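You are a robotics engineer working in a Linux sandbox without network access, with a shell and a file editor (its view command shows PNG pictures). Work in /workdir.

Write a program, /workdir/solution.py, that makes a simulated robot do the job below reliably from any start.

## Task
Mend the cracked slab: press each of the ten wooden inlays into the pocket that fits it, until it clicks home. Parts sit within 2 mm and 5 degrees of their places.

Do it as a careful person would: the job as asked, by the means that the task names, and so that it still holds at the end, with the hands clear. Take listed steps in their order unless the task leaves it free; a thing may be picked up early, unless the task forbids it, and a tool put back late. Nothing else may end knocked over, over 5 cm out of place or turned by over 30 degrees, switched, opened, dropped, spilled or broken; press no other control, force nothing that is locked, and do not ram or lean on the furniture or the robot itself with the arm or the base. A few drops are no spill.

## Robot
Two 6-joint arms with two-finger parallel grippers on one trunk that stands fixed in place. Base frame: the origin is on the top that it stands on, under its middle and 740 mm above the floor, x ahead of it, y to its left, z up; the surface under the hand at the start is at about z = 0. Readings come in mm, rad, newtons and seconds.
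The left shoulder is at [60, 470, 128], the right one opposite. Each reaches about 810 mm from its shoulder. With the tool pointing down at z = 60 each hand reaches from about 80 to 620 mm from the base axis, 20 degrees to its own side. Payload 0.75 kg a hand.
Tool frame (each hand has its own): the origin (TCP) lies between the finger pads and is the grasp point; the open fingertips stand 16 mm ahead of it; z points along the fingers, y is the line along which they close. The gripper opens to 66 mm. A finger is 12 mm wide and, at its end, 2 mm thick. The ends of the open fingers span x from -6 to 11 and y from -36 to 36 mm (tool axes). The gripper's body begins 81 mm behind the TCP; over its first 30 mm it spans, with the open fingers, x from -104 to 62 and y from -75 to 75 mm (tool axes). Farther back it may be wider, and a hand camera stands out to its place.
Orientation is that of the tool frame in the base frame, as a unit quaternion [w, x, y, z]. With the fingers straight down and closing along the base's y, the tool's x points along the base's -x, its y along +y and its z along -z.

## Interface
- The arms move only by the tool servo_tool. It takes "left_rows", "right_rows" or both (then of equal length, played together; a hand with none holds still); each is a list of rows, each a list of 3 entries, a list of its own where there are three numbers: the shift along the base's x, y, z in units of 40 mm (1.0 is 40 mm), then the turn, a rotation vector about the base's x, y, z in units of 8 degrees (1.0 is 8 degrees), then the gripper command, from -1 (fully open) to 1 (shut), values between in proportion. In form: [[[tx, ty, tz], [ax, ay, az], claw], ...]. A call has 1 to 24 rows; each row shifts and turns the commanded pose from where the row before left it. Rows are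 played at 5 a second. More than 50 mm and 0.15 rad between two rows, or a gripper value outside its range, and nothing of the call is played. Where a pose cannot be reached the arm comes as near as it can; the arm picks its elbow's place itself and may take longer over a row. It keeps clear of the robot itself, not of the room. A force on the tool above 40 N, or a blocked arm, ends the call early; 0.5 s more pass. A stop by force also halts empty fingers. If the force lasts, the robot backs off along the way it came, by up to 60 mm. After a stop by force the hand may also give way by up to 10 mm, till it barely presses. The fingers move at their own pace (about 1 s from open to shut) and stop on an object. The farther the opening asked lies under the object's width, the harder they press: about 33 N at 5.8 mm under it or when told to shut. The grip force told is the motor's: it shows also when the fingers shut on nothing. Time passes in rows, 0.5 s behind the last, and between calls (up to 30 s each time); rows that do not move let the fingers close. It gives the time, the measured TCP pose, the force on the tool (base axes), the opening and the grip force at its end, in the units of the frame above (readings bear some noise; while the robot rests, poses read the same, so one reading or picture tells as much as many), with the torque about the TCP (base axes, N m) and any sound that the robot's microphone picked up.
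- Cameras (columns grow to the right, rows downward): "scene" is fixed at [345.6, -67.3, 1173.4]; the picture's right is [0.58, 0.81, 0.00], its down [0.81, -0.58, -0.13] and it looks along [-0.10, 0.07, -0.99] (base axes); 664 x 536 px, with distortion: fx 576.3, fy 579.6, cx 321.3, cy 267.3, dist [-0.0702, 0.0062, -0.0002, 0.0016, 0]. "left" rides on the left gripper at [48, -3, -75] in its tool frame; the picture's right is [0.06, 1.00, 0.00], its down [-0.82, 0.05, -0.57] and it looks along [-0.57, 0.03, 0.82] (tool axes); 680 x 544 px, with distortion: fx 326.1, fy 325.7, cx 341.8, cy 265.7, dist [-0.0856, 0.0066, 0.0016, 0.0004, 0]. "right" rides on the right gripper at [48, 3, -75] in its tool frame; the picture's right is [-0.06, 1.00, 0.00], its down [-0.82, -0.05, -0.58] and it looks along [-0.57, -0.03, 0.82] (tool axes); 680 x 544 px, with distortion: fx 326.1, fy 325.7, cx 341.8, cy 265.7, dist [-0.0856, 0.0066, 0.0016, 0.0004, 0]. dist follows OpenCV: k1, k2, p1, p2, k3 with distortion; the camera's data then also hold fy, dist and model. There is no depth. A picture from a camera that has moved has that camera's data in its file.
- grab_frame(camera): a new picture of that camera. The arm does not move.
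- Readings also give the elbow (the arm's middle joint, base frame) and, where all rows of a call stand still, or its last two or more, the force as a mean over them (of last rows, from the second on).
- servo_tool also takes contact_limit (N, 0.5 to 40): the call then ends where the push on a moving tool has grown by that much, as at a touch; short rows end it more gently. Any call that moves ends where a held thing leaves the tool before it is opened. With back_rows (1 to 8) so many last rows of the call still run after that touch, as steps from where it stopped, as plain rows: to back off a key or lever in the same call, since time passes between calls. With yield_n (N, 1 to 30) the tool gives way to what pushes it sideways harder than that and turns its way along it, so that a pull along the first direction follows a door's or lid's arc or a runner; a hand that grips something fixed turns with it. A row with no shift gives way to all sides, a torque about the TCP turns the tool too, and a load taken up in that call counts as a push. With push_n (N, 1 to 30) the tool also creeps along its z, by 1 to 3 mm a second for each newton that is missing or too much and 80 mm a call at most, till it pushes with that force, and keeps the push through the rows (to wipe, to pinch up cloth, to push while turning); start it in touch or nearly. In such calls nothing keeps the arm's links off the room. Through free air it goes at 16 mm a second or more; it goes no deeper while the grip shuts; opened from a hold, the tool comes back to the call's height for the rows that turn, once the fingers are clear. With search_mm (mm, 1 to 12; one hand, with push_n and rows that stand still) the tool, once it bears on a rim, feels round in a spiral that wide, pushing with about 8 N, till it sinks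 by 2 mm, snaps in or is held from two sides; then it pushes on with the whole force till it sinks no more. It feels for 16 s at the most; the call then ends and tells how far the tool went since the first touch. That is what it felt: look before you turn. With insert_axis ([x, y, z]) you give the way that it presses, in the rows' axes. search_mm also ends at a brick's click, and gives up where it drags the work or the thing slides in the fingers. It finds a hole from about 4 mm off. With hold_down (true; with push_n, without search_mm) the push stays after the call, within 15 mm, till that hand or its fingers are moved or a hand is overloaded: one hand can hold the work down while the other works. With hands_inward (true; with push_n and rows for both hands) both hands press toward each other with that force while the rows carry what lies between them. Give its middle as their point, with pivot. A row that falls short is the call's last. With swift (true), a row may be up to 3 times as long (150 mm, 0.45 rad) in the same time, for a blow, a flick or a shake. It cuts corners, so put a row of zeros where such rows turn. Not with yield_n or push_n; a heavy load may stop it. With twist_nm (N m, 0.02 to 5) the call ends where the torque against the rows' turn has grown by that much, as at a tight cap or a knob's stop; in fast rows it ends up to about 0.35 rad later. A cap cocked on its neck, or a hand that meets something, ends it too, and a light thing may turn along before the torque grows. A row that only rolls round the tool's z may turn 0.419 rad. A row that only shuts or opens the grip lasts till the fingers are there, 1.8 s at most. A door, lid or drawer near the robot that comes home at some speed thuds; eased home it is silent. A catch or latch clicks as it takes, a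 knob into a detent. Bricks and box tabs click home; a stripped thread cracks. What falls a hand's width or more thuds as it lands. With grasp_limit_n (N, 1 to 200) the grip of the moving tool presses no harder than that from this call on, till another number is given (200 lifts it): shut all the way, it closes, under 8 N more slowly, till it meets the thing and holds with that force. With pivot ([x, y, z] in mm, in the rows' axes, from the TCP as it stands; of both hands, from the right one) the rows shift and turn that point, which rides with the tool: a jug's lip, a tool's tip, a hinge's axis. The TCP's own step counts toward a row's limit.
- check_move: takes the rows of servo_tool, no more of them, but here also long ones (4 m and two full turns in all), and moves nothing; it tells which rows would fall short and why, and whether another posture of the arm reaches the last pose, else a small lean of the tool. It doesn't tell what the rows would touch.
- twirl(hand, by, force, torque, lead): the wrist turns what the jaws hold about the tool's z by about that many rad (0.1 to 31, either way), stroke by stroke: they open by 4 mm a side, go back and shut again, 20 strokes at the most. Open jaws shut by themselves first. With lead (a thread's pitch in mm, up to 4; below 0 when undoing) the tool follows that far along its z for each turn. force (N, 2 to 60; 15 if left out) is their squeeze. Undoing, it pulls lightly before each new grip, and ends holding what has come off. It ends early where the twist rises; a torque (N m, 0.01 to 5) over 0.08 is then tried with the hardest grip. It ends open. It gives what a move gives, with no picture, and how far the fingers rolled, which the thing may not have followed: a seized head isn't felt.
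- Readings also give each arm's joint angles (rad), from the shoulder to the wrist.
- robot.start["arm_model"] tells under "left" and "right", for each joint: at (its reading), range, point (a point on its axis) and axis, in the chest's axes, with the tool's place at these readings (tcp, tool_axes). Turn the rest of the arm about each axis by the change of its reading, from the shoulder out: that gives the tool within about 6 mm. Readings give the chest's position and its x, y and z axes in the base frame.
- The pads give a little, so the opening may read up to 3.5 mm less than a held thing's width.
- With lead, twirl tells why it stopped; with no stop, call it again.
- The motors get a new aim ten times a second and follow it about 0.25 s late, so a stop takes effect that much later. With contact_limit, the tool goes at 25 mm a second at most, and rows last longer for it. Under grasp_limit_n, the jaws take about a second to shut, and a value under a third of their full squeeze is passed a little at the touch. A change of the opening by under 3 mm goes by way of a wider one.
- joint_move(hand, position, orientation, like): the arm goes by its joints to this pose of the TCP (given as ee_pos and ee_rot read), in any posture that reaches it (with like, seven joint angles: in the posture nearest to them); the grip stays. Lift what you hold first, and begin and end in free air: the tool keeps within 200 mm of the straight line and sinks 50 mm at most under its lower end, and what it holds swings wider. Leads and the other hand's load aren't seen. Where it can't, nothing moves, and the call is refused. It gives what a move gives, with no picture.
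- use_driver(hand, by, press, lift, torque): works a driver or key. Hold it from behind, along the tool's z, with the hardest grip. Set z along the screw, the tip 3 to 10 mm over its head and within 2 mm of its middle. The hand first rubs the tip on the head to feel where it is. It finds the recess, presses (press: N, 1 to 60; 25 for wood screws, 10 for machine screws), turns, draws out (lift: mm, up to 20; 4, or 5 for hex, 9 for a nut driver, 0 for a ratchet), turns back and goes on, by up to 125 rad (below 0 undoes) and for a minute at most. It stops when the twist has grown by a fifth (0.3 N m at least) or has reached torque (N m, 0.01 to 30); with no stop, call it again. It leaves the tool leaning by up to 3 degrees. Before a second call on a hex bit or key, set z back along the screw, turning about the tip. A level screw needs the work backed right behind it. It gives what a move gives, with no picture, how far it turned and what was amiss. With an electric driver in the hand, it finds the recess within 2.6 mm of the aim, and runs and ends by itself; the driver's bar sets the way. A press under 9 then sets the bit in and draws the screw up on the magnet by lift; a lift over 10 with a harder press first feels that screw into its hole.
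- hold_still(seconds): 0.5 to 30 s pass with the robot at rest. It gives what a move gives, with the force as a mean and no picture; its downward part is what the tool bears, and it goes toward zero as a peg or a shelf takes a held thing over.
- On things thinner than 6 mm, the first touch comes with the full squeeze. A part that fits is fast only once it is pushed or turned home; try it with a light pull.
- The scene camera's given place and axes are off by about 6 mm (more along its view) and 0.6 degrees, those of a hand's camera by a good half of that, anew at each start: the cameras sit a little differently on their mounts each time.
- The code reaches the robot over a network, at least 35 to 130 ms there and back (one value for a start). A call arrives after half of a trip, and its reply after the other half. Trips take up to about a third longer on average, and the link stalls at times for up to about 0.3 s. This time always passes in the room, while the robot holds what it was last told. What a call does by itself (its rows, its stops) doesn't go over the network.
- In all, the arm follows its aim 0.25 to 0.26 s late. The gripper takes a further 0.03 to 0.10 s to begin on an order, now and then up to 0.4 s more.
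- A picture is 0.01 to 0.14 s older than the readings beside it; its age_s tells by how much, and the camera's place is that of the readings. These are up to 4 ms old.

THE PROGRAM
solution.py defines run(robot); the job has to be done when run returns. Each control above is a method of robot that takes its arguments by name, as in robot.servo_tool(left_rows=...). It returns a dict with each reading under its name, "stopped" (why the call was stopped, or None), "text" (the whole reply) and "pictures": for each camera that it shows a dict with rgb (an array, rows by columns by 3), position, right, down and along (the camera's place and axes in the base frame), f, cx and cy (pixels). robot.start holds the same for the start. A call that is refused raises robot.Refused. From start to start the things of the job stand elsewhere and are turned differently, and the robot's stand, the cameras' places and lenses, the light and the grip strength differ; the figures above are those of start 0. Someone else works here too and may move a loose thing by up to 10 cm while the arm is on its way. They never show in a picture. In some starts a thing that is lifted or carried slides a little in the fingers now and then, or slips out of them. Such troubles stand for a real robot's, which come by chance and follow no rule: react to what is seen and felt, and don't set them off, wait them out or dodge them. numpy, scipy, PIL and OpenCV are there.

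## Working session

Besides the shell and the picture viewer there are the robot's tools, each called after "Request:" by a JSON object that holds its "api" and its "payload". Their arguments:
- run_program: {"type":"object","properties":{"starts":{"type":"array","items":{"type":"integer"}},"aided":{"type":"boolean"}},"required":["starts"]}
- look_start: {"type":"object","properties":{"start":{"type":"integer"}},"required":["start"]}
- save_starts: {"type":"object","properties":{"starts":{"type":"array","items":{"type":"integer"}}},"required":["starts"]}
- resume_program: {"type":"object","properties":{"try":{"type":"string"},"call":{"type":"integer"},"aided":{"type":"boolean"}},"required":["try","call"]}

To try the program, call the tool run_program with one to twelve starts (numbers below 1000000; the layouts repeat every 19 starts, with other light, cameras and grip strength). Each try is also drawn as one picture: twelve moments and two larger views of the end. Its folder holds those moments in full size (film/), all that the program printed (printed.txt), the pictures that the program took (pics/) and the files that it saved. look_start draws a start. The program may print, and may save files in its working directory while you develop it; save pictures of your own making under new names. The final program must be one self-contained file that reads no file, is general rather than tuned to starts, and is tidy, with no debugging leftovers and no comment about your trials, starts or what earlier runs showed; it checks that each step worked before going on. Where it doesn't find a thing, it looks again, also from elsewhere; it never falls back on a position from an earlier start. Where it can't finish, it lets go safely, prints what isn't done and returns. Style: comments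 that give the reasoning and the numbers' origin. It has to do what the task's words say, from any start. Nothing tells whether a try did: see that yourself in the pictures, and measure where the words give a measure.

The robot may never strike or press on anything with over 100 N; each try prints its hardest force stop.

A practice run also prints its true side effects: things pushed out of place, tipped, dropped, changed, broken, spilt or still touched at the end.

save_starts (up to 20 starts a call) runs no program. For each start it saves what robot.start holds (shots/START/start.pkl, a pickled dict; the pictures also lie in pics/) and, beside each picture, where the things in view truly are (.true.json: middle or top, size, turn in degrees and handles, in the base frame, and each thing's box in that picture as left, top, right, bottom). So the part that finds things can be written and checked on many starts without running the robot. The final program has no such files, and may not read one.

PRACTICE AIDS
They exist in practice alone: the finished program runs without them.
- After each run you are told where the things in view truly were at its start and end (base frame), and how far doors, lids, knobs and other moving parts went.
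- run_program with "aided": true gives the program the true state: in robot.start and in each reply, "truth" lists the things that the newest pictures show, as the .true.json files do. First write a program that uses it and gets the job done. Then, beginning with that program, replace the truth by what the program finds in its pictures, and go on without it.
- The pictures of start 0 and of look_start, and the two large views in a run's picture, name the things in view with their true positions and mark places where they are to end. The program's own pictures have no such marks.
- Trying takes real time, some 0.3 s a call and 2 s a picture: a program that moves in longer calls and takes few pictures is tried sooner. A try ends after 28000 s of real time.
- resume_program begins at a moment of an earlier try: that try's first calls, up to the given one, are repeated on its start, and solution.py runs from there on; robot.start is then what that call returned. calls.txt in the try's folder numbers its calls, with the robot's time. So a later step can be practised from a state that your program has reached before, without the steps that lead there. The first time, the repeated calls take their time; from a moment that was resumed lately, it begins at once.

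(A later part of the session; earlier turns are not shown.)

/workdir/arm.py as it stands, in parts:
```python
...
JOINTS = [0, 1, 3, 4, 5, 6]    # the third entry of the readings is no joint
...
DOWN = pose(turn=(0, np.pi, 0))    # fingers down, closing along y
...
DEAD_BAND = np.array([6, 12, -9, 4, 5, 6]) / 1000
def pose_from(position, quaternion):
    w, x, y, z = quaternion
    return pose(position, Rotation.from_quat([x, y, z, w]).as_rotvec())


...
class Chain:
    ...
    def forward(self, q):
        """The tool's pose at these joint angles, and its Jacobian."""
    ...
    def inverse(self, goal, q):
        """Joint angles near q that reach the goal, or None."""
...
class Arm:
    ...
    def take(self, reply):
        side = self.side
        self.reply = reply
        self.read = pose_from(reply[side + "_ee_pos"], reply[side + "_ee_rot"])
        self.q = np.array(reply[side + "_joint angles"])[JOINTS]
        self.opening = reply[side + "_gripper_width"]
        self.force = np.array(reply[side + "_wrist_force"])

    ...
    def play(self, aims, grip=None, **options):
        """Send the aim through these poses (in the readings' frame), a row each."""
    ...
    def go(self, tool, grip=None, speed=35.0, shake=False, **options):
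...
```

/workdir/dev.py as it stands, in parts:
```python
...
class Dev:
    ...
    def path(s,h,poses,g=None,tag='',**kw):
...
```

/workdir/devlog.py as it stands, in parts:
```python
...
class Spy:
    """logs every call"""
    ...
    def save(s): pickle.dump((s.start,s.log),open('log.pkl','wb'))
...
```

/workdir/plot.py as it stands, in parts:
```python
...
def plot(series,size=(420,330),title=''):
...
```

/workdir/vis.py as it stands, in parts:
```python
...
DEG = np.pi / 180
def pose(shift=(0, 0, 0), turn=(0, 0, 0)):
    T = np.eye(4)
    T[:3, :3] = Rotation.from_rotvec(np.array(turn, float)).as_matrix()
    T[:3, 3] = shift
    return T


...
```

```bash
cd /workdir; cat runs/008_start3/printed.txt; ls runs/008_start3 runs/008_start3/pics; cat runs/008_start3/calls.txt | head -50
```

```text
    #1 2.6 left 10 {} [300.3, 398.6, 253.6] F [4.4, -2.1, 3.3] w 65.9 0.0 None []
    #2 4.3 right 5 {} [330.6, -121.4, 153.5] F [1.2, 0.5, 2.5] w 65.9 0.0 None []
slab 0.9005847953216374 770 [-2.32  0.05  7.99  5.91  4.31 -4.88]
    #4 8.6 right 14 {} [337.2, -204.1, 134.8] F [3.3, 4.5, -1.0] w 65.9 0.0 None []
slab 0.9457917261055635 1326 [-0.25 -1.56 -0.58  0.28  0.    0.09]
    #6 12.2 right 13 {} [300.8, -142.8, 120.2] F [-5.1, -4.8, -0.8] w 65.9 0.0 None []
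slab 0.9261954261954262 891 [0.49 0.01 0.1  0.08 0.06 0.07]
    #8 17.9 right 24 {} [310.6, -46.1, 125.0] F [-3.5, -7.2, -1.3] w 65.9 0.0 None []
slab 0.9272300469483568 790 [-0.81  0.43  0.1   0.02  0.03 -0.06]
    #10 19.2 right 2 {} [309.5, -48.0, 151.5] F [-5.1, -8.2, -3.4] w 65.9 0.0 None []
    #11 24.6 right 24 {} [431.7, -362.9, 146.6] F [3.0, 1.1, 0.0] w 65.9 0.0 None []
    #12 25.9 right 4 {} [430.4, -361.8, 81.1] F [0.5, -0.8, 3.1] w 45.0 0.0 None []
inlay 0.9867256637168141 223 [ 425.41 -353.18    2.32   -0.37   -0.34  -16.56] tool err [ 0.13 -0.4   2.46  0.71 -0.28 -0.2 ]
    #14 30.1 right 17 {} [429.4, -359.8, 46.3] F [4.6, 1.6, -0.7] w 45.0 0.1 None []
inlay 0.9865470852017937 220 [ 425.96 -353.08    2.13   -0.01   -0.6   -16.54] tool err [-0.52 -1.05 -2.21  0.59  0.2  -0.12]
    #16 34.2 right 17 {} [426.7, -360.7, 26.8] F [-3.6, -1.2, -0.2] w 45.0 0.1 None []
inlay 0.9773755656108597 216 [ 426.03 -353.26    1.87   -0.12   -0.58  -16.52] tool err [-3.54 -2.61 -1.85  0.29  0.27  0.21]
    #18 35.8 right 1 {} [426.7, -359.8, 26.8] F [-2.1, -1.6, 0.1] w 13.7 32.8 None []
    #19 36.8 right 2 {} [426.8, -359.8, 26.8] F [-1.5, -0.1, 0.9] w 13.7 33.3 None []
gripped 0.5069444444444444 73 [  0.18  -1.78 -26.46  -0.46   1.62   2.5 ]
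    #21 38.0 right 3 {} [426.6, -365.4, 80.9] F [0.8, 1.1, -3.9] w 13.7 33.3 None []
held 1.0 115 [-3.45 -0.31 10.43  0.32  1.06 -2.44] [0.06 0.11 0.11 0.28 0.22 0.22]
    #23 41.3 right 13 {} [322.0, 18.1, 92.7] F [-5.8, -11.8, -2.3] w 13.7 33.0 None []
over 0.9911504424778761 112 0.905982905982906 530 rel [-0.71 -5.56 39.44 -0.35 -0.06 -0.34] model [ 0.37 -4.33 39.67 -0.42 -0.11 -0.07] held [-3.44 -0.27 10.5   0.43  0.97 -2.19]
    #25 45.6 right 17 {} [321.3, 17.4, 53.4] F [-2.8, -5.6, -1.9] w 13.7 33.5 None []
over 1.0 109 0.8073654390934845 285 rel [-1.24 -6.04  0.22 -0.77 -0.39 -0.86] model [-0.46 -5.    0.49 -0.82 -0.4  -0.65] held [-3.33 -0.18 10.36  0.54  1.43 -1.49]
    #27 49.8 right 17 {} [320.6, 19.4, 53.2] F [1.5, 4.5, 1.8] w 13.7 33.1 None []
over 1.0 106 0.8115942028985508 280 rel [-1.87 -3.69  0.64 -0.02 -0.5  -0.48] model [-1.2  -3.1   0.84 -0.07 -0.49 -0.27] held [-3.24 -0.14 10.34  0.45  1.91 -1.12]
    #29 67.4 right 2 {'push_n': 15, 'search_mm': 4} [322.0, 15.6, 51.4] F [-5.8, -11.5, 8.0] w 12.2 33.3 None ['the right tool went since the first touch: [1.1, -4.0, -1.2]']
clock: 67.4
left_ee_pos: [298.5, 400.1, 253.0]
left_ee_rot: [-0.003, 0.0, 1.0, -0.007]
left_wrist_force: [0.1, 0.0, 0.5]
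left_mean force: [0.6, -0.38, 0.07]
left_torque: [0.03, -0.02, 0.03]
left_gripper_width: 65.9
left_grasp_force: 0.0
left_joint angles: [0.274, -0.363, 0.0, 1.855, 0.014, 1.649, 0.274]
left_elbow: [10.9, 484.1, 429.9]
right_ee_pos: [322.0, 15.6, 51.4]
right_ee_rot: [0.038, -0.02, 0.998, -0.034]
right_wrist_force: [-5.8, -11.5, 8.0]
right_mean force: [0.51, 0.75, 9.64]
right_torque: [0.01, 0.0, -0.1]
right_gripper_width: 12.2
right_grasp_force: 33.3
right_joint angles: [1.112, 0.815, 0.0, 0.89, -0.098, 1.463, 1.082]
right_elbow: [175.1, -238.0, 290.0]
right joints allow a turn about the tool's z of: [1.92, -4.014]
the right tool went since the first touch: [1.1, -4.0, -1.2]
chest position: [0.0, 0.1, 127.9]
chest axes: [[1.0, 0.0, 0.0001], [0.0, 1.0, 0.0], [-0.0001, 0.0, 1.0]]
in 1.0 102 0.3411764705882353 116 rel [-0.23 -7.   -2.12  1.81 -1.4  -2.4 ] model [-1.73 -6.78 -0.02  0.15 -0.44 -2.71]
    #31 68.7 right 1 {} [321.8, 14.9, 43.0] F [-3.6, -6.6, 0.8] w 30.2 0.1 None []
    #32 69.9 right 3 {} [318.4, 8.3, 62.8] F [0.2, 1.4, -2.8] w 30.2 0.0 None []
runs/008_start3:
calls.txt
film
film.png
held.png
in.png
log.pkl
look0.png
look20.png
look50.png
over4.png
over40.png
over8.png
pics
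printed.txt
solution.py

runs/008_start3/pics:
000_left.json
000_left.png
000_right.json
000_right.png
000_scene.json
000_scene.png
003_right.json
003_right.png
006_right.json
006_right.png
008_right.json
008_right.png
011_right.json
011_right.png
016_right.json
016_right.png
019_right.json
019_right.png
021_right.json
021_right.png
025_right.json
025_right.png
027_right.json
027_right.png
030_right.json
030_right.png
032_right.json
032_right.png
035_right.json
035_right.png
038_right.json
038_right.png
041_right.json
041_right.png
1 2.6 s servo_tool
2 4.3 s servo_tool
3 4.3 s grab_frame
4 8.6 s servo_tool
5 8.7 s grab_frame
6 12.2 s servo_tool
7 12.2 s grab_frame
8 17.9 s servo_tool
9 17.9 s grab_frame
10 19.2 s servo_tool
11 24.6 s servo_tool
12 25.9 s servo_tool
13 26.0 s grab_frame
14 30.1 s servo_tool
15 30.1 s grab_frame
16 34.2 s servo_tool
17 34.3 s grab_frame
18 35.8 s servo_tool
19 36.8 s servo_tool
20 36.8 s grab_frame
21 38.0 s servo_tool
22 38.1 s grab_frame
23 41.3 s servo_tool
24 41.5 s grab_frame
25 45.6 s servo_tool
26 45.8 s grab_frame
27 49.8 s servo_tool
28 49.9 s grab_frame
29 67.4 s servo_tool
30 67.4 s grab_frame
31 68.7 s servo_tool
32 69.9 s servo_tool
33 70.0 s grab_frame
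```

View /workdir/runs/008_start3/over8.png

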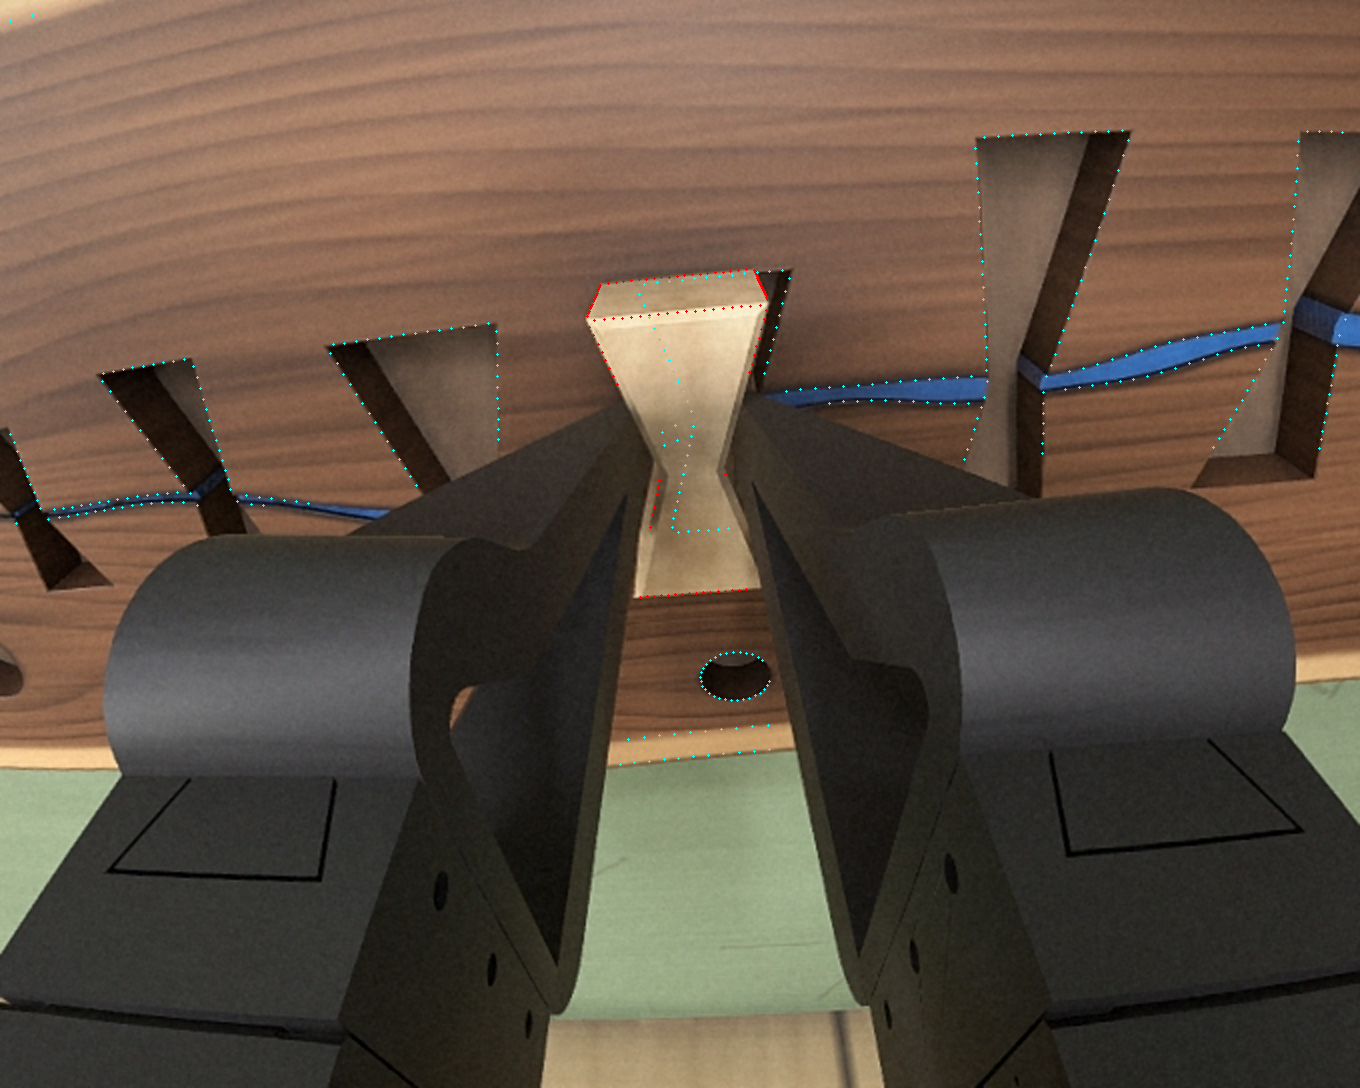

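View /workdir/runs/008_start3/look0.png

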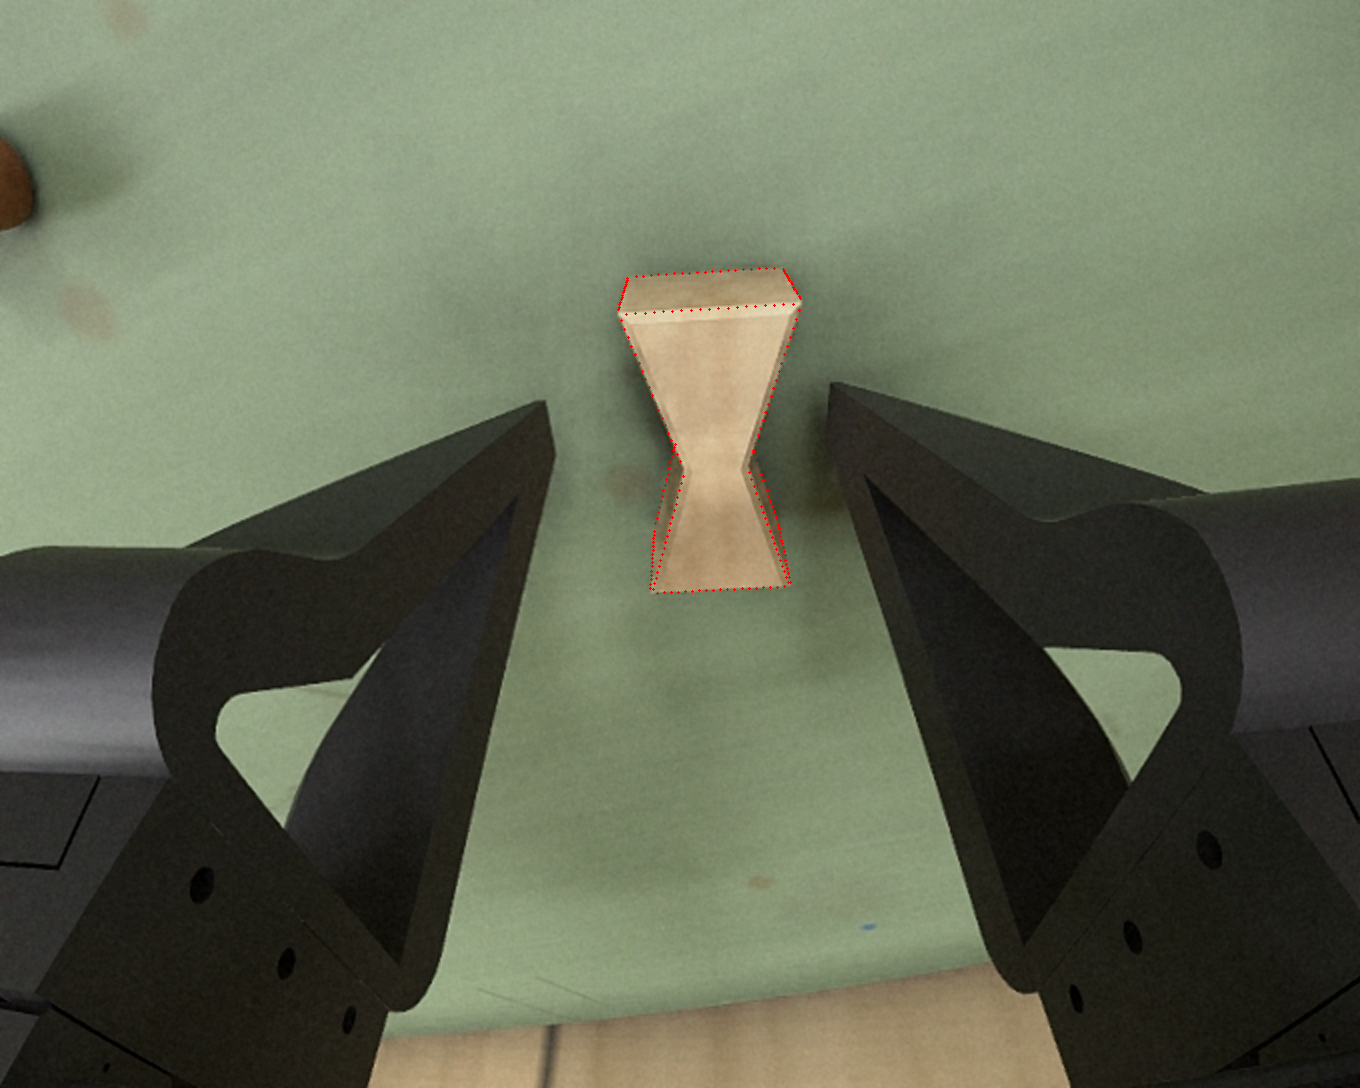

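```bash
cd /workdir; python3 -c "
import cv2,numpy as np
a=cv2.imread('runs/008_start3/pics/038_right.png');b=cv2.imread('runs/008_start3/pics/041_right.png');c=cv2.imread('runs/008_start3/pics/035_right.png')
f=lambda im:cv2.resize(im[90:350,230:480],None,fx=2.5,fy=2.5,interpolation=cv2.INTER_CUBIC)
cv2.imwrite('v/a.png',np.hstack([f(c),f(a),f(b)]))"
```

```text
(no output)
```

View /workdir/v/a.png

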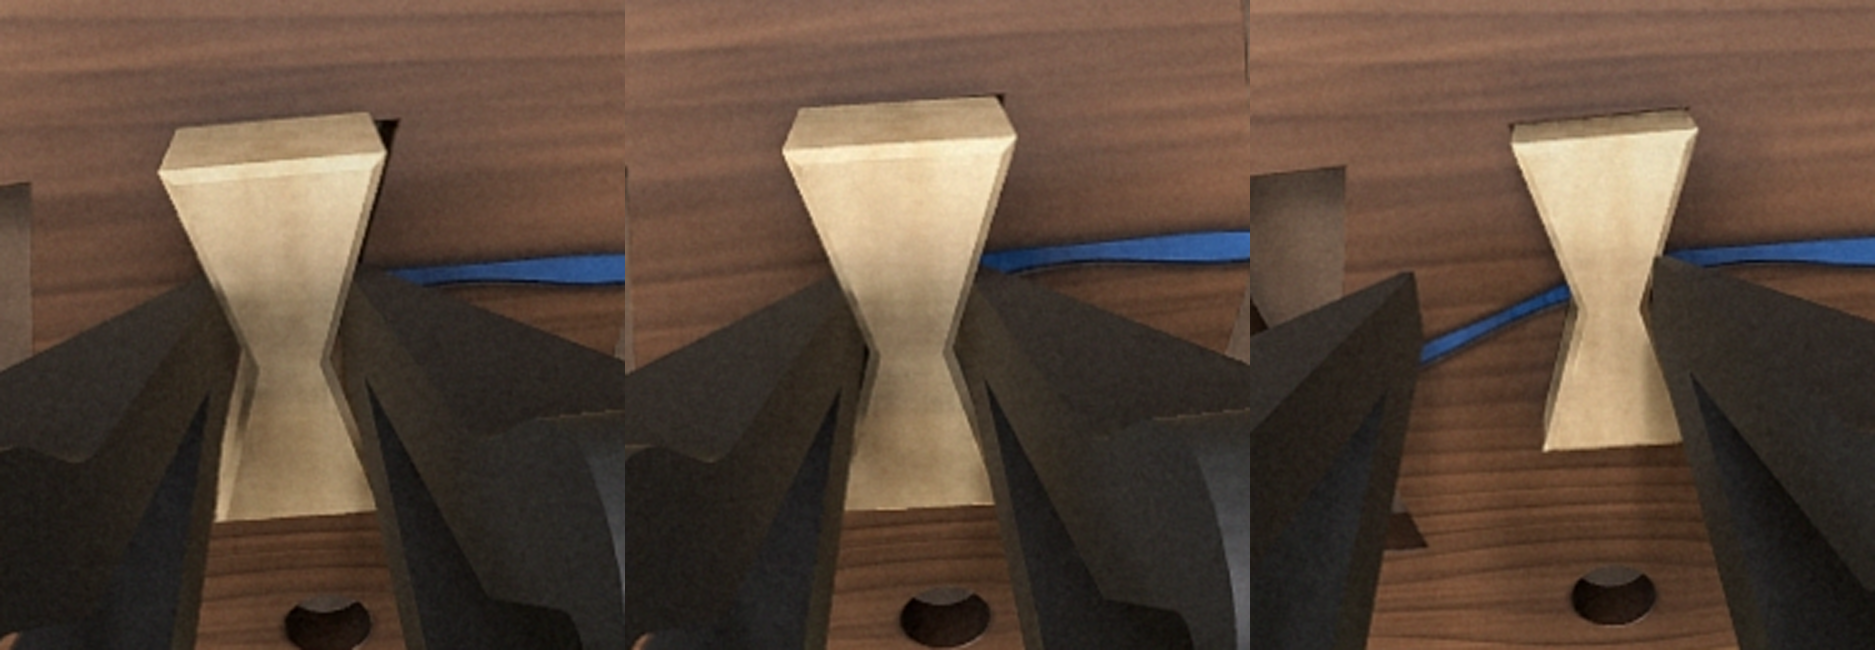

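```bash
cd /workdir; cat tr2.py; cat plot.py; for r in runs/*; do echo $r $(wc -l < $r/calls.txt); done; python3 -c "
import pickle
s,L=pickle.load(open('runs/008_start3/log.pkl','rb'))
for n,kw,r in L:
    if n=='servo_tool': print(r['clock'],r['left_ee_pos'],r['left_wrist_force'],r['left_torque'],r.get('left_mean force'),r['left_joint angles'],r['right_wrist_force'],r.get('right_mean force'))
"
```

```text
import numpy as np,cv2
from scipy.ndimage import gaussian_filter
from scipy.interpolate import CubicSpline
O=np.load('ortho.npy'); S=4
ys=np.arange(-216,217,1.0)
def trace(ch,lo,hi,sg,yy,sig=1):
    g=np.gradient(gaussian_filter(ch,(sig,2)),axis=0)*sg; out=[]
    for j,y in enumerate(yy):
        a=int((np.broadcast_to(lo,yy.shape)[j]+130)*S); b=int((np.broadcast_to(hi,yy.shape)[j]+130)*S); c=g[a:b,int((y+250)*S)]; k=c[1:-1].argmax()+1
        out.append((a+k+.5*(c[k-1]-c[k+1])/(c[k-1]-2*c[k]+c[k+1]))/S-130)
    return np.array(out)
def spl(yy,v,kn):
    A=CubicSpline(kn,np.eye(len(kn)))(yy); w=np.ones(len(yy))
    D=np.diff(np.eye(len(kn)),2,axis=0)*.02
    for i in range(8):
        c=np.linalg.lstsq(np.vstack([A*w[:,None],D]),np.r_[v*w,np.zeros(len(D))],rcond=None)[0]; r=A@c-v; w=1/np.sqrt(1+(r/.2)**2)
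    print(np.round(c,1).tolist(),'res',np.round(np.percentile(np.abs(r),[50,90,99]),2)); return c
kn=np.linspace(-220,220,21)
G=O[...,1]; R=O[...,0]
ni=trace(G,-92,-65,-1,ys,3); no=trace(R,ni-16,ni-5,1,ys)
fi=trace(G,65,92,1,ys,3); fo=trace(R,fi+5,fi+16,-1,ys)
C=[spl(ys,v,kn) for v in (no,ni,fi,fo)]
print(np.round(C[1]-C[0],1),np.round(C[3]-C[2],1))
B=O[...,2]-O[...,0]
yy=np.array([y for y in np.arange(-152,218,.5) if min(abs(y-p)-w for p,w in zip([-128,-80,-28,24,76,130,185],[6,6,8.5,7,7,8,9]))>0])
mid=trace(np.cumsum(gaussian_filter(B,(3,1)),axis=0),-25,20,1,yy)
a=trace(B,mid-7,mid+1,1,yy); b=trace(B,mid-1,mid+7,-1,yy)
kc=np.linspace(-156,220,26)
ca=spl(yy,a,kc); cb=spl(yy,b,kc)
im=O[...,::-1].clip(0,255).astype('u1').copy()
for c,k in [(c,kn) for c in C]+[(ca,kc),(cb,kc)]:
    y=np.arange(k[0],k[-1],3.)
    for u,v in zip(y,CubicSpline(k,c)(y)): cv2.circle(im,(int((u+250)*S),int((v+130)*S)),1,(0,0,255),-1)
cv2.imwrite('v/a.png',im)
for v in np.arange(-100,-78,.5): print(v,np.round(O[int((v+130)*4),int(200*4)]),end=' | ')
import cv2,numpy as np
def plot(series,size=(420,330),title=''):
    im=np.full((size[1],size[0],3),255,'u1'); A=np.vstack([np.c_[x,y] for x,y in series]); lo,hi=A.min(0),A.max(0)+1e-9
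    cols=[(200,0,0),(0,0,220),(0,150,0),(0,140,220),(150,0,150)]
    for (x,y),c in zip(series,cols*9):
        p=(np.c_[x,y]-lo)/(hi-lo)*[size[0]-30,-(size[1]-50)]+[15,size[1]-15]; p=p.astype(np.int32)
        cv2.polylines(im,[p],False,c,1,cv2.LINE_AA)
        for q in p: cv2.circle(im,tuple(map(int,q)),2,c,-1)
    cv2.putText(im,'%s x %.1f..%.1f y %.2f..%.2f'%(title,lo[0],hi[0],lo[1],hi[1]),(5,18),0,.5,(0,0,0),1,cv2.LINE_AA); return im
runs/002_start10
runs/003_start0 52
runs/004_start3 89
runs/005_start3 115
runs/006_start3 33
runs/007_start3 106
runs/008_start3 33
2.6 [300.3, 398.6, 253.6] [4.4, -2.1, 3.3] [0.05, -0.06, 0.09] None [0.278, -0.356, 0.0, 1.848, 0.012, 1.648, 0.278] [1.5, 2.3, 1.9] None
4.3 [300.1, 398.7, 253.4] [4.9, -2.5, 1.8] [0.03, -0.05, 0.05] None [0.278, -0.356, 0.0, 1.85, 0.012, 1.648, 0.278] [1.2, 0.5, 2.5] None
8.6 [299.5, 398.9, 252.9] [3.6, -1.7, 2.1] [0.02, -0.07, 0.04] None [0.278, -0.358, 0.0, 1.852, 0.014, 1.649, 0.278] [3.3, 4.5, -1.0] None
12.2 [299.3, 399.1, 252.7] [3.1, -2.4, 0.0] [0.04, -0.07, 0.03] None [0.278, -0.358, 0.0, 1.852, 0.014, 1.649, 0.278] [-5.1, -4.8, -0.8] None
17.9 [299.0, 399.3, 252.6] [1.9, -1.2, 0.9] [0.02, -0.06, 0.06] None [0.276, -0.358, 0.0, 1.854, 0.014, 1.649, 0.276] [-3.5, -7.2, -1.3] None
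19.2 [299.0, 399.4, 252.5] [2.0, -1.0, 0.2] [0.0, -0.05, 0.11] None [0.276, -0.36, 0.0, 1.854, 0.014, 1.649, 0.276] [-5.1, -8.2, -3.4] None
24.6 [298.8, 399.5, 252.5] [2.0, -1.1, 0.5] [-0.03, -0.05, 0.04] None [0.276, -0.36, 0.0, 1.854, 0.014, 1.649, 0.276] [3.0, 1.1, 0.0] None
25.9 [298.7, 399.5, 252.5] [2.2, -1.2, 0.1] [0.04, -0.05, 0.06] None [0.276, -0.36, 0.0, 1.855, 0.014, 1.649, 0.276] [0.5, -0.8, 3.1] None
30.1 [298.6, 399.6, 252.5] [1.0, -1.1, 0.7] [0.06, -0.04, 0.06] None [0.276, -0.36, 0.0, 1.855, 0.014, 1.649, 0.276] [4.6, 1.6, -0.7] None
34.2 [298.5, 399.7, 252.5] [0.7, 0.0, 0.7] [0.03, 0.02, 0.01] None [0.276, -0.36, 0.0, 1.855, 0.014, 1.649, 0.276] [-3.6, -1.2, -0.2] None
35.8 [298.5, 399.7, 252.5] [1.1, 0.3, 0.3] [-0.02, -0.05, 0.05] [1.19, -0.82, 0.2] [0.276, -0.361, 0.0, 1.855, 0.014, 1.649, 0.276] [-2.1, -1.6, 0.1] [-2.77, -0.68, -0.51]
36.8 [298.5, 399.7, 252.5] [0.8, -0.2, -0.5] [-0.03, -0.02, 0.04] [1.22, -0.77, 0.34] [0.276, -0.361, 0.0, 1.855, 0.014, 1.649, 0.276] [-1.5, -0.1, 0.9] [-2.75, -0.68, 0.05]
38.0 [298.5, 399.8, 252.6] [0.9, -0.6, 0.8] [0.02, 0.0, 0.03] None [0.276, -0.361, 0.0, 1.855, 0.014, 1.649, 0.276] [0.8, 1.1, -3.9] None
41.3 [298.7, 399.9, 252.8] [1.7, -0.4, -0.4] [0.04, 0.0, 0.04] None [0.274, -0.361, 0.0, 1.855, 0.014, 1.649, 0.276] [-5.8, -11.8, -2.3] None
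45.6 [298.7, 400.0, 252.8] [1.0, -1.0, -0.3] [-0.01, -0.03, 0.04] None [0.274, -0.361, 0.0, 1.855, 0.014, 1.649, 0.276] [-2.8, -5.6, -1.9] None
49.8 [298.6, 400.0, 252.9] [0.3, -0.4, -1.1] [0.0, 0.0, 0.03] None [0.274, -0.361, 0.0, 1.855, 0.014, 1.649, 0.276] [1.5, 4.5, 1.8] None
67.4 [298.5, 400.1, 253.0] [0.1, 0.0, 0.5] [0.03, -0.02, 0.03] [0.6, -0.38, 0.07] [0.274, -0.363, 0.0, 1.855, 0.014, 1.649, 0.274] [-5.8, -11.5, 8.0] [0.51, 0.75, 9.64]
68.7 [298.5, 400.1, 253.0] [0.5, -0.3, -0.3] [-0.01, -0.01, 0.01] [0.46, -0.3, -0.06] [0.274, -0.363, 0.0, 1.855, 0.014, 1.649, 0.274] [-3.6, -6.6, 0.8] [-3.96, -7.68, 1.98]
69.9 [298.5, 400.1, 253.0] [0.6, -1.3, -0.7] [-0.03, -0.02, 0.03] None [0.274, -0.363, 0.0, 1.855, 0.014, 1.649, 0.274] [0.2, 1.4, -2.8] Nonebash: runs/002_start10/calls.txt: No such file or directory
```

```bash
cd /workdir; cat > sid.py <<'E'
import pickle,sys
from arm import *
np.set_printoptions(precision=2,suppress=True,linewidth=170)
def load(run):
    x=pickle.load(open(f'runs/{run}/log.pkl','rb'))
    return x
for run in ['004_start3','005_start3','006_start3','007_start3','008_start3']:
    x=load(run); print(run,type(x),len(x), type(x[0]), (list(x[0].keys())[:5] if isinstance(x[0],dict) else len(x[0])))
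E
python3 sid.py; cat runs/005_start3/solution.py; cat runs/007_start3/solution.py; cat dev.py | head -40
```

```text
004_start3 <class 'list'> 89 <class 'dict'> ['stopped', 'text', 'clock', 'left_ee_pos', 'left_ee_rot']
005_start3 <class 'list'> 115 <class 'dict'> ['stopped', 'text', 'clock', 'left_ee_pos', 'left_ee_rot']
import sys; sys.path.insert(0,'/workdir')
from dev import *
def ori(yaw,tilt=0,roll=0): return Rot.from_euler('z',yaw,degrees=True)*Rot.from_euler('yx',[tilt,roll],degrees=True)*DOWN
def run(robot):
    d=Dev(robot)
    d.go('left',[300,400,250],DOWN)
    for h,s in (('right',-1),('left',1)):
        d.go(h,[330,100*s,170],DOWN)
        for yaw in (0,40,80,120,160,200,160,120,80,40,0,-40,-80,-100,-80,-40,0):
            yaw=-s*yaw
            d.go(h,np.array([318,110*s,150])+Rot.from_euler('z',yaw,degrees=True).apply([20,0,0]),ori(yaw)); d.pic(h,'survey')
        for t,r in ((-20,0),(20,0),(0,20),(0,-20),(0,0)):
            d.go(h,[330,130*s,150],ori(0,t,r)); d.pic(h,'survey')
        if s<0:
            d.go(h,[425,-355,150],ori(0))
            for p,o in (([425,-355,60],ori(-16)),([400,-355,50],ori(0,-25)),([345,-449,60],ori(0)),([320,-449,45],ori(0,-25)),([226,-440,70],ori(-32))):
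                d.go(h,p,o); d.pic(h,'inlay')
        else:
            d.go(h,[374,328,150],ori(0))
            for p,o in (([374,328,60],ori(7)),([350,328,50],ori(0,-25)),([258,470,70],ori(0)),([230,470,55],ori(0,-25)),([201,293,70],ori(0))):
                d.go(h,p,o); d.pic(h,'inlay')
        d.go(h,[300,400*s,250],DOWN)
    d.save()
import sys; sys.path.insert(0,'/workdir')
from dev import *
import io,contextlib
np.set_printoptions(precision=1,suppress=True,linewidth=160)
def run(robot):
    d=Dev(robot); rng=np.random.default_rng(0)
    h='right'; k=d.kin[h]
    P=np.array([318,-130,110.]); d.go(h,P,DOWN); q0=k.ik(*d.cmd[h],d.q(h))
    out=[]
    def go(qs):
        with contextlib.redirect_stdout(io.StringIO()): d.path(h,[k.fk(q) for q in qs])
        Jm=k.fk(d.q(h),True)[2]; tau=Jm.T@np.r_[np.array(d.r[h+'_wrist_force'])/1000,d.r[h+'_torque']]
        out.append(np.r_[(qs[-1]-q0)*1000,(d.q(h)-q0)*1000,tau,pose(d.r,h)[0]])
    sg=np.array([.5,1,-1,.5,.5,.5])
    for a in np.r_[np.arange(0,40,4),np.arange(40,-40,-4),np.arange(-40,40,4),np.arange(40,-1,-4)]: go([q0+a*sg/1000])
    for t in range(3): go([q0+3*15*(1-i/22)*(-1)**i*sg/1000 for i in range(22)]+[q0])
    for a in np.r_[np.arange(0,40,4),np.arange(40,-40,-4),np.arange(-40,1,4)]: go([q0+a*sg/1000])
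    np.save('sweep.npy',out)
import numpy as np, pickle, time, os, sys
from scipy.spatial.transform import Rotation as Rot
DOWN=Rot.from_quat([0,1,0,0])
def pose(r,h):
    q=r[h+'_ee_rot']; return np.array(r[h+'_ee_pos'],float), Rot.from_quat([*q[1:],q[0]])
J=[0,1,3,4,5,6]
class Kin:
    def __init__(s,start,h):
        m=start['arm_model'][h]
        s.at=np.array(m['at'])[J]; s.pt=np.array(m['point'])[J]+start['chest position']; s.ax=np.array(m['axis'])[J]
        s.ax/=np.linalg.norm(s.ax,axis=1)[:,None]
        s.tcp=np.array(m['tcp'])+start['chest position']; s.R=Rot.from_matrix(np.array(m['tool_axes']).T)
        s.range=np.array(m['range'])[J]
    def fk(s,q,jac=False):
        R=Rot.identity(); t=np.zeros(3); P=[];A=[]
        for i in range(6):
            P.append(R.apply(s.pt[i])+t); A.append(R.apply(s.ax[i]))
            r=Rot.from_rotvec(s.ax[i]*(q[i]-s.at[i]))
            t=t+R.apply(s.pt[i]-r.apply(s.pt[i])); R=R*r
        p=R.apply(s.tcp)+t
        if jac: return p,R*s.R,np.vstack([np.cross(A,p-np.array(P)).T,np.array(A).T])
        return p,R*s.R
    def ik(s,p,R,q):
        q=np.array(q,float)
        for i in range(30):
            p0,R0,Jm=s.fk(q,True)
            e=np.r_[p-p0,(R*R0.inv()).as_rotvec()]
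            d=np.linalg.solve(Jm,e); q+=d*min(1,0.3/np.abs(d).max())
            if np.abs(d).max()<1e-6: break
        return q
class Dev:
    def __init__(s,robot):
        s.robot=robot; s.r=robot.start; s.log=[]
        s.cmd={h:list(pose(s.r,h)) for h in ('left','right')}
        s.g={'left':-1,'right':-1}
        s.start=robot.start if 'arm_model' in robot.start else pickle.load(open('/workdir/shots/0/start.pkl','rb'))
        s.kin={h:Kin(s.start,h) for h in ('left','right')}
    def q(s,h): return np.array(s.r[h+'_joint angles'])[J]
    def path(s,h,poses,g=None,tag='',**kw):
        if g is not None: s.g[h]=gTraceback (most recent call last):
  File "/workdir/sid.py", line 8, in <module>
    x=load(run); print(run,type(x),len(x), type(x[0]), (list(x[0].keys())[:5] if isinstance(x[0],dict) else len(x[0])))
  File "/workdir/sid.py", line 5, in load
    x=pickle.load(open(f'runs/{run}/log.pkl','rb'))
                  ~~~~^^^^^^^^^^^^^^^^^^^^^^^^^^^^
FileNotFoundError: [Errno 2] No such file or directory: 'runs/006_start3/log.pkl'
```

```bash
cd /workdir; cat > sid.py <<'E'
import pickle,sys
from arm import *
from plot import plot
np.set_printoptions(precision=2,suppress=True,linewidth=170)
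s,L=pickle.load(open('runs/008_start3/log.pkl','rb'))
ch=Chain(s,'right'); aim=pose_from(s['right_ee_pos'],s['right_ee_rot']); q=np.array(s['right_joint angles'])[JOINTS]
print(s['arm_model']['right'])
X=[];Y=[]
for n,kw,r in L:
    if n!='servo_tool' or 'right_rows' not in kw: continue
    for t,a,c in kw['right_rows']:
        p=aim[:3,3]+np.array(t)*40; aim=pose(turn=np.array(a)*8*DEG)@aim; aim[:3,3]=p
    q=np.array(r['right_joint angles'])[JOINTS]; q2=ch.inverse(pose_from(r['right_ee_pos'],r['right_ee_rot']),q)
    qa=ch.inverse(aim,q); J=ch.forward(q)[1]
    tau=J.T@np.r_[np.array(r['right_wrist_force'])/1000,r['right_torque']]
    print(r['clock'],'aim-q',(qa-q2)*1000,'tau',-tau,'q2-q',(q2-q)*1000)
    X.append(qa-q2);Y.append(-tau)
X=np.array(X)[:-3];Y=np.array(Y)[:-3]
for j in range(6): print(j,np.polyfit(X[:,j],Y[:,j],1))
W=np.load('runs/007_start3/sweep.npy')
ims=[plot([(W[:,j],W[:,6+j])],title='q vs aim %d'%j) for j in range(6)]
ims2=[plot([(W[:,j]-W[:,6+j],-W[:,12+j])],title='tau vs aim-q %d'%j) for j in range(6)]
for j in range(6): print(j,np.polyfit((W[:,j]-W[:,6+j])/1000,-W[:,12+j],1))
cv2.imwrite('v/a.png',np.vstack([np.hstack(ims[:3]),np.hstack(ims2[:3]),np.hstack(ims[3:]),np.hstack(ims2[3:])]))
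E
python3 sid.py
```

```text
{'at': [0.88942, 0.20211, 0.0, 1.20829, -0.00297, 1.75091, 0.88401], 'range': [[-3.05433, 3.05433], [-1.81514, 1.22173], [0.0, 0.0], [0.03491, 3.10669], [-3.05433, 3.05433], [-1.8326, 2.19911], [-3.05433, 3.05433]], 'point': [[60.0, -470.0, -48.0], [60.0, -470.0, 0.0], [60.0, -470.0, 0.0], [134.7, -377.9, 282.0], [259.0, -224.5, 313.9], [321.2, -147.9, 329.9], [320.1, -149.7, 225.1]], 'axis': [[0.0, 0.0, 1.0], [-0.7767, 0.6298, 0.0], [0.0, 0.0, 0.0], [-0.7767, 0.6298, 0.0], [0.6218, 0.7668, 0.1596], [-0.7764, 0.6302, -0.0029], [-0.0102, -0.0172, -0.9998]], 'slides': [False, False, False, False, False, False, False], 'tcp': [319.2, -151.3, 130.2], 'tool_axes': [[-0.9999, -0.004, 0.0095], [-0.0042, 0.9998, -0.0171], [-0.0094, -0.0172, -0.9998]]}
4.3 aim-q [ 1.1  11.82 -5.8   4.28  4.85  2.43] tau [0.17 1.01 0.96 0.16 0.17 0.11] q2-q [-0.78  0.91 -1.42 -0.67  1.68 -1.03]
8.6 aim-q [  7.75 -22.59  17.9  -26.2  -25.76  12.56] tau [-0.28 -0.37  1.32 -0.19  1.16 -0.09] q2-q [-0.64 -0.77  1.22  0.09  0.71  0.47]
12.2 aim-q [  2.66  21.01 -30.85   1.64   8.91   4.14] tau [-0.6  -0.45 -2.29  0.14 -1.47  0.07] q2-q [ 1.08 -1.41 -0.81 -0.92  1.4  -0.08]
17.9 aim-q [ 11.9  -23.98  29.4   -5.81 -47.78   1.41] tau [ 0.41 -0.71 -2.24 -0.07 -1.63 -0.08] q2-q [-0.84 -1.07 -0.27  0.03 -0.86  1.52]
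19.2 aim-q [ -0.5  -25.86  29.81   1.22 -44.92   3.97] tau [-0.06 -1.37 -2.77 -0.17 -1.78 -0.06] q2-q [-0.47 -0.18  2.36 -1.25 -1.3  -0.6 ]
24.6 aim-q [ 4.87 -6.93  1.65 -8.27 -1.65 15.21] tau [-0.13 -0.07  0.86 -0.02  0.64  0.04] q2-q [-0.67 -0.15  1.06 -0.02 -0.01 -0.21]
25.9 aim-q [  6.33   8.39  -2.78 -11.23   2.97   7.71] tau [ 0.29  1.13  0.81  0.24 -0.05  0.07] q2-q [-1.13  0.07 -0.18  0.38  1.51  0.02]
30.1 aim-q [  7.65  -1.45  -6.47 -12.72   7.72  12.09] tau [-0.07  0.06  1.5   0.06  0.91 -0.01] q2-q [ 0.56  0.54 -0.97  1.54 -0.35 -1.82]
34.2 aim-q [  6.75   6.35 -17.28  -7.45   8.15  14.64] tau [ 0.02 -0.43 -1.43 -0.06 -0.72  0.03] q2-q [-0.72 -1.81  1.44 -0.02 -0.84 -0.28]
35.8 aim-q [  7.24   4.66 -14.24 -13.91   5.26  20.96] tau [ 0.39 -0.13 -0.82  0.06 -0.43 -0.05] q2-q [-1.21 -0.12 -1.6   0.43  2.05 -1.6 ]
36.8 aim-q [  6.91   5.38 -15.4  -12.79   7.44  19.88] tau [-0.06  0.25 -0.27 -0.11 -0.24 -0.07] q2-q [-0.88 -0.84  1.56 -0.68 -0.12 -0.53]
38.0 aim-q [ 13.17  -5.08 -21.92  -8.21   5.5   21.69] tau [-0.3  -1.37 -0.59 -0.26  0.33 -0.02] q2-q [-0.64  0.54 -1.77 -0.49  0.74  0.11]
41.3 aim-q [  2.22  17.92 -35.54   4.58  16.07   5.48] tau [ 0.18 -1.72 -3.19 -0.15 -2.58  0.08] q2-q [-0.16 -2.    2.54  0.15 -1.88  0.89]
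45.6 aim-q [  1.79   7.06 -40.07   4.28  24.56   2.04] tau [ 0.1  -1.47 -1.94 -0.12 -1.18 -0.  ] q2-q [ 0.54 -1.91  2.84 -0.17 -3.88  0.67]
49.8 aim-q [  0.6    9.68 -30.58  -0.77  20.03   3.22] tau [-0.39  1.3   1.56 -0.07  0.87 -0.05] q2-q [ 0.57  0.74 -0.52  0.9   0.51 -1.42]
67.4 aim-q [  4.72  38.67 -90.95   2.92  66.29  -8.79] tau [ 0.29  3.44 -0.73  0.08 -2.61 -0.1 ] q2-q [-0.55 -0.25  0.84 -0.79 -0.75  0.59]
68.7 aim-q [  4.89  22.62 -89.4    3.13  67.34  -9.42] tau [ 0.04 -0.23 -1.62 -0.15 -1.54 -0.05] q2-q [-0.72 -2.19  2.3  -1.   -1.8   1.22]
69.9 aim-q [ -1.06  -2.22 -97.93   1.34  65.48   6.57] tau [-0.31 -1.36 -0.41 -0.12  0.39  0.03] q2-q [ 0.27 -1.07  0.14 -1.52 -0.01  0.47]
0 [11.79 -0.08]
1 [16.99 -0.3 ]
2 [ 6.75 -0.5 ]
3 [ 1.41 -0.03]
4 [ 8.7  -0.39]
5 [-2.45  0.02]
0 [34.51  0.01]
1 [-13.71  -0.1 ]
2 [202.93   3.26]
3 [36.36  0.05]
4 [-211.77    0.9 ]
5 [9.85 0.01]
```

View /workdir/v/a.png

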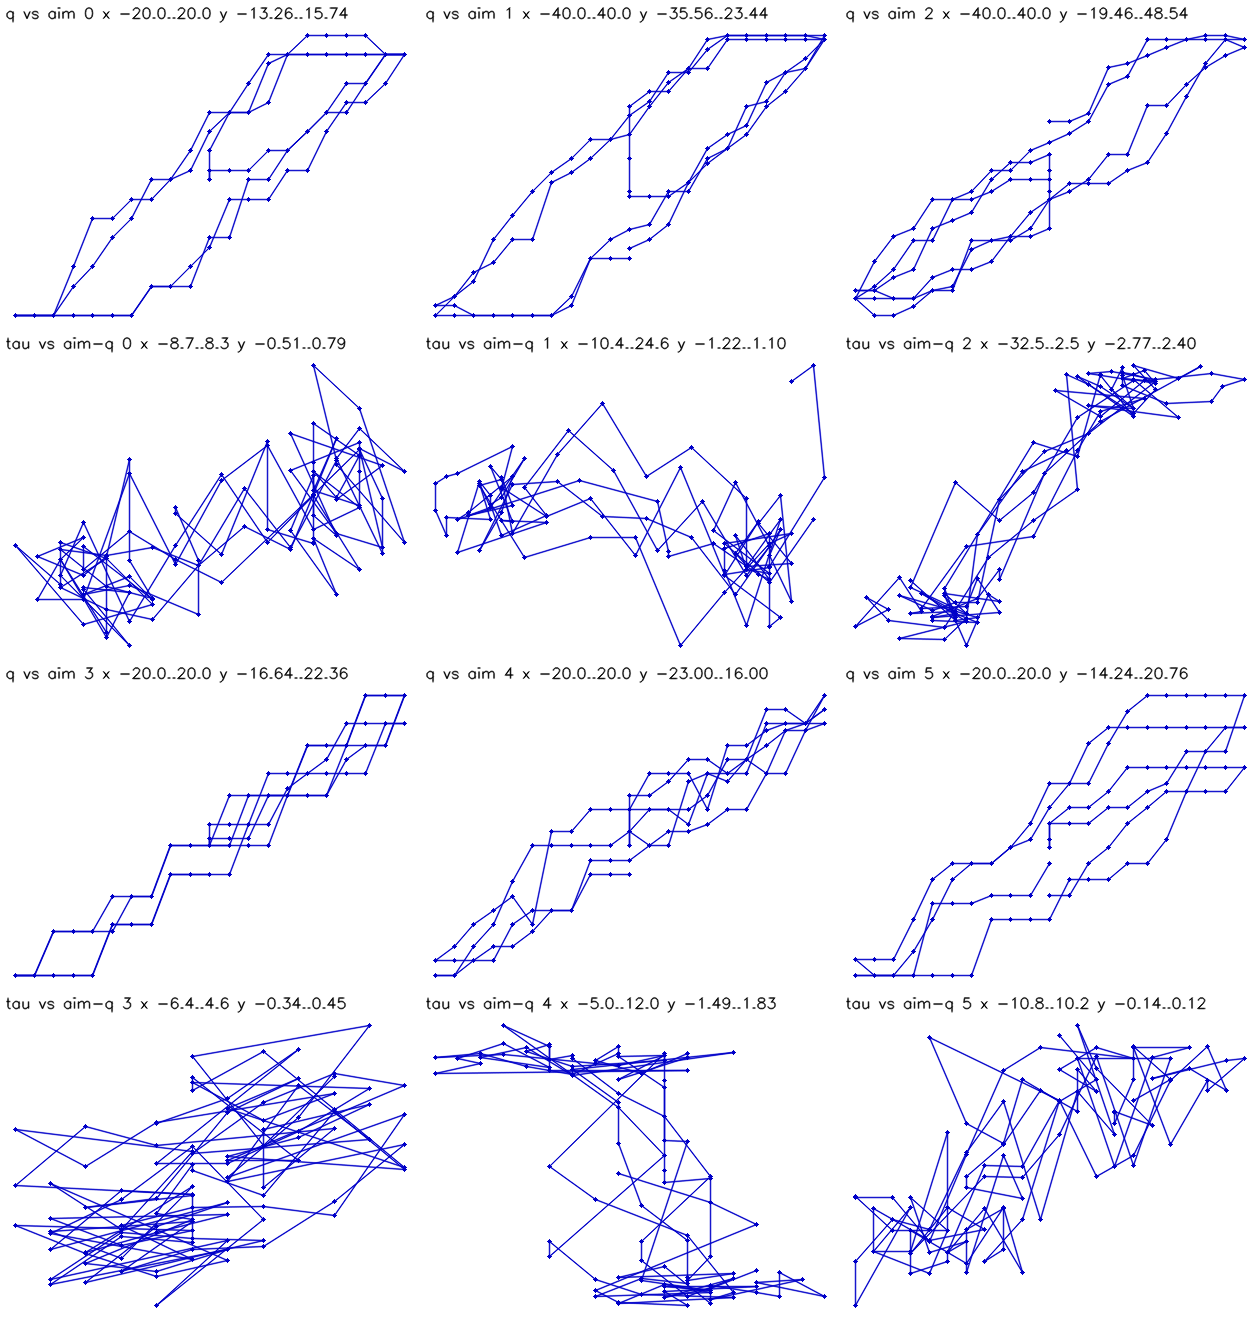

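```bash
cd /workdir; cat > solution.py <<'E'
import sys; sys.path.insert(0,'/workdir')
from arm import *
from devlog import *
import time
np.set_printoptions(precision=2,suppress=True,linewidth=160)
def hand(xyz,yaw=0,tilt=0,roll=0): return pose(xyz,(0,0,yaw*DEG))@pose(turn=(roll*DEG,tilt*DEG,0))@DOWN
def run(robot):
    robot=Spy(robot,False)
    try: job(robot)
    finally: robot.save()
def job(robot):
    L,A=Arm(robot,'left'),Arm(robot,'right')
    def rep(tag,t0):
        q=A.chain.inverse(A.read,A.q); qa=A.chain.inverse(A.aim,A.q)
        print(tag,A.reply['clock'],'real %.2f'%(time.time()-t0),A.read[:3,3],'aim-q',(qa-q)*1000,'F',A.reply.get('right_mean force'),A.reply['right_torque'])
    def hold(*ss):
        for s in ss:
            t0=time.time(); A.take(robot.hold_still(seconds=s)); rep('hold%g'%s,t0)
    hold(1,5,30)
    for T in [hand((330,-120,90)),hand((330,20,90)),hand((330,20,90),170),hand((400,-400,90),80),hand((200,-350,90),0)]:
        t0=time.time(); A.go(T); rep('go',t0); hold(1,2,4,8,16,30)
    A.go(hand((330,-120,90))); hold(30,30)
    q0=A.chain.inverse(A.aim,A.q)
    for f in (0.5,-0.5,0.8,-0.8,1.0,0):
        t0=time.time(); A.play([A.chain.forward(q0+f*DEAD_BAND)[0]]); rep('step %g'%f,t0); hold(2,4,8,16)
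E
```

```text
(no output)
```

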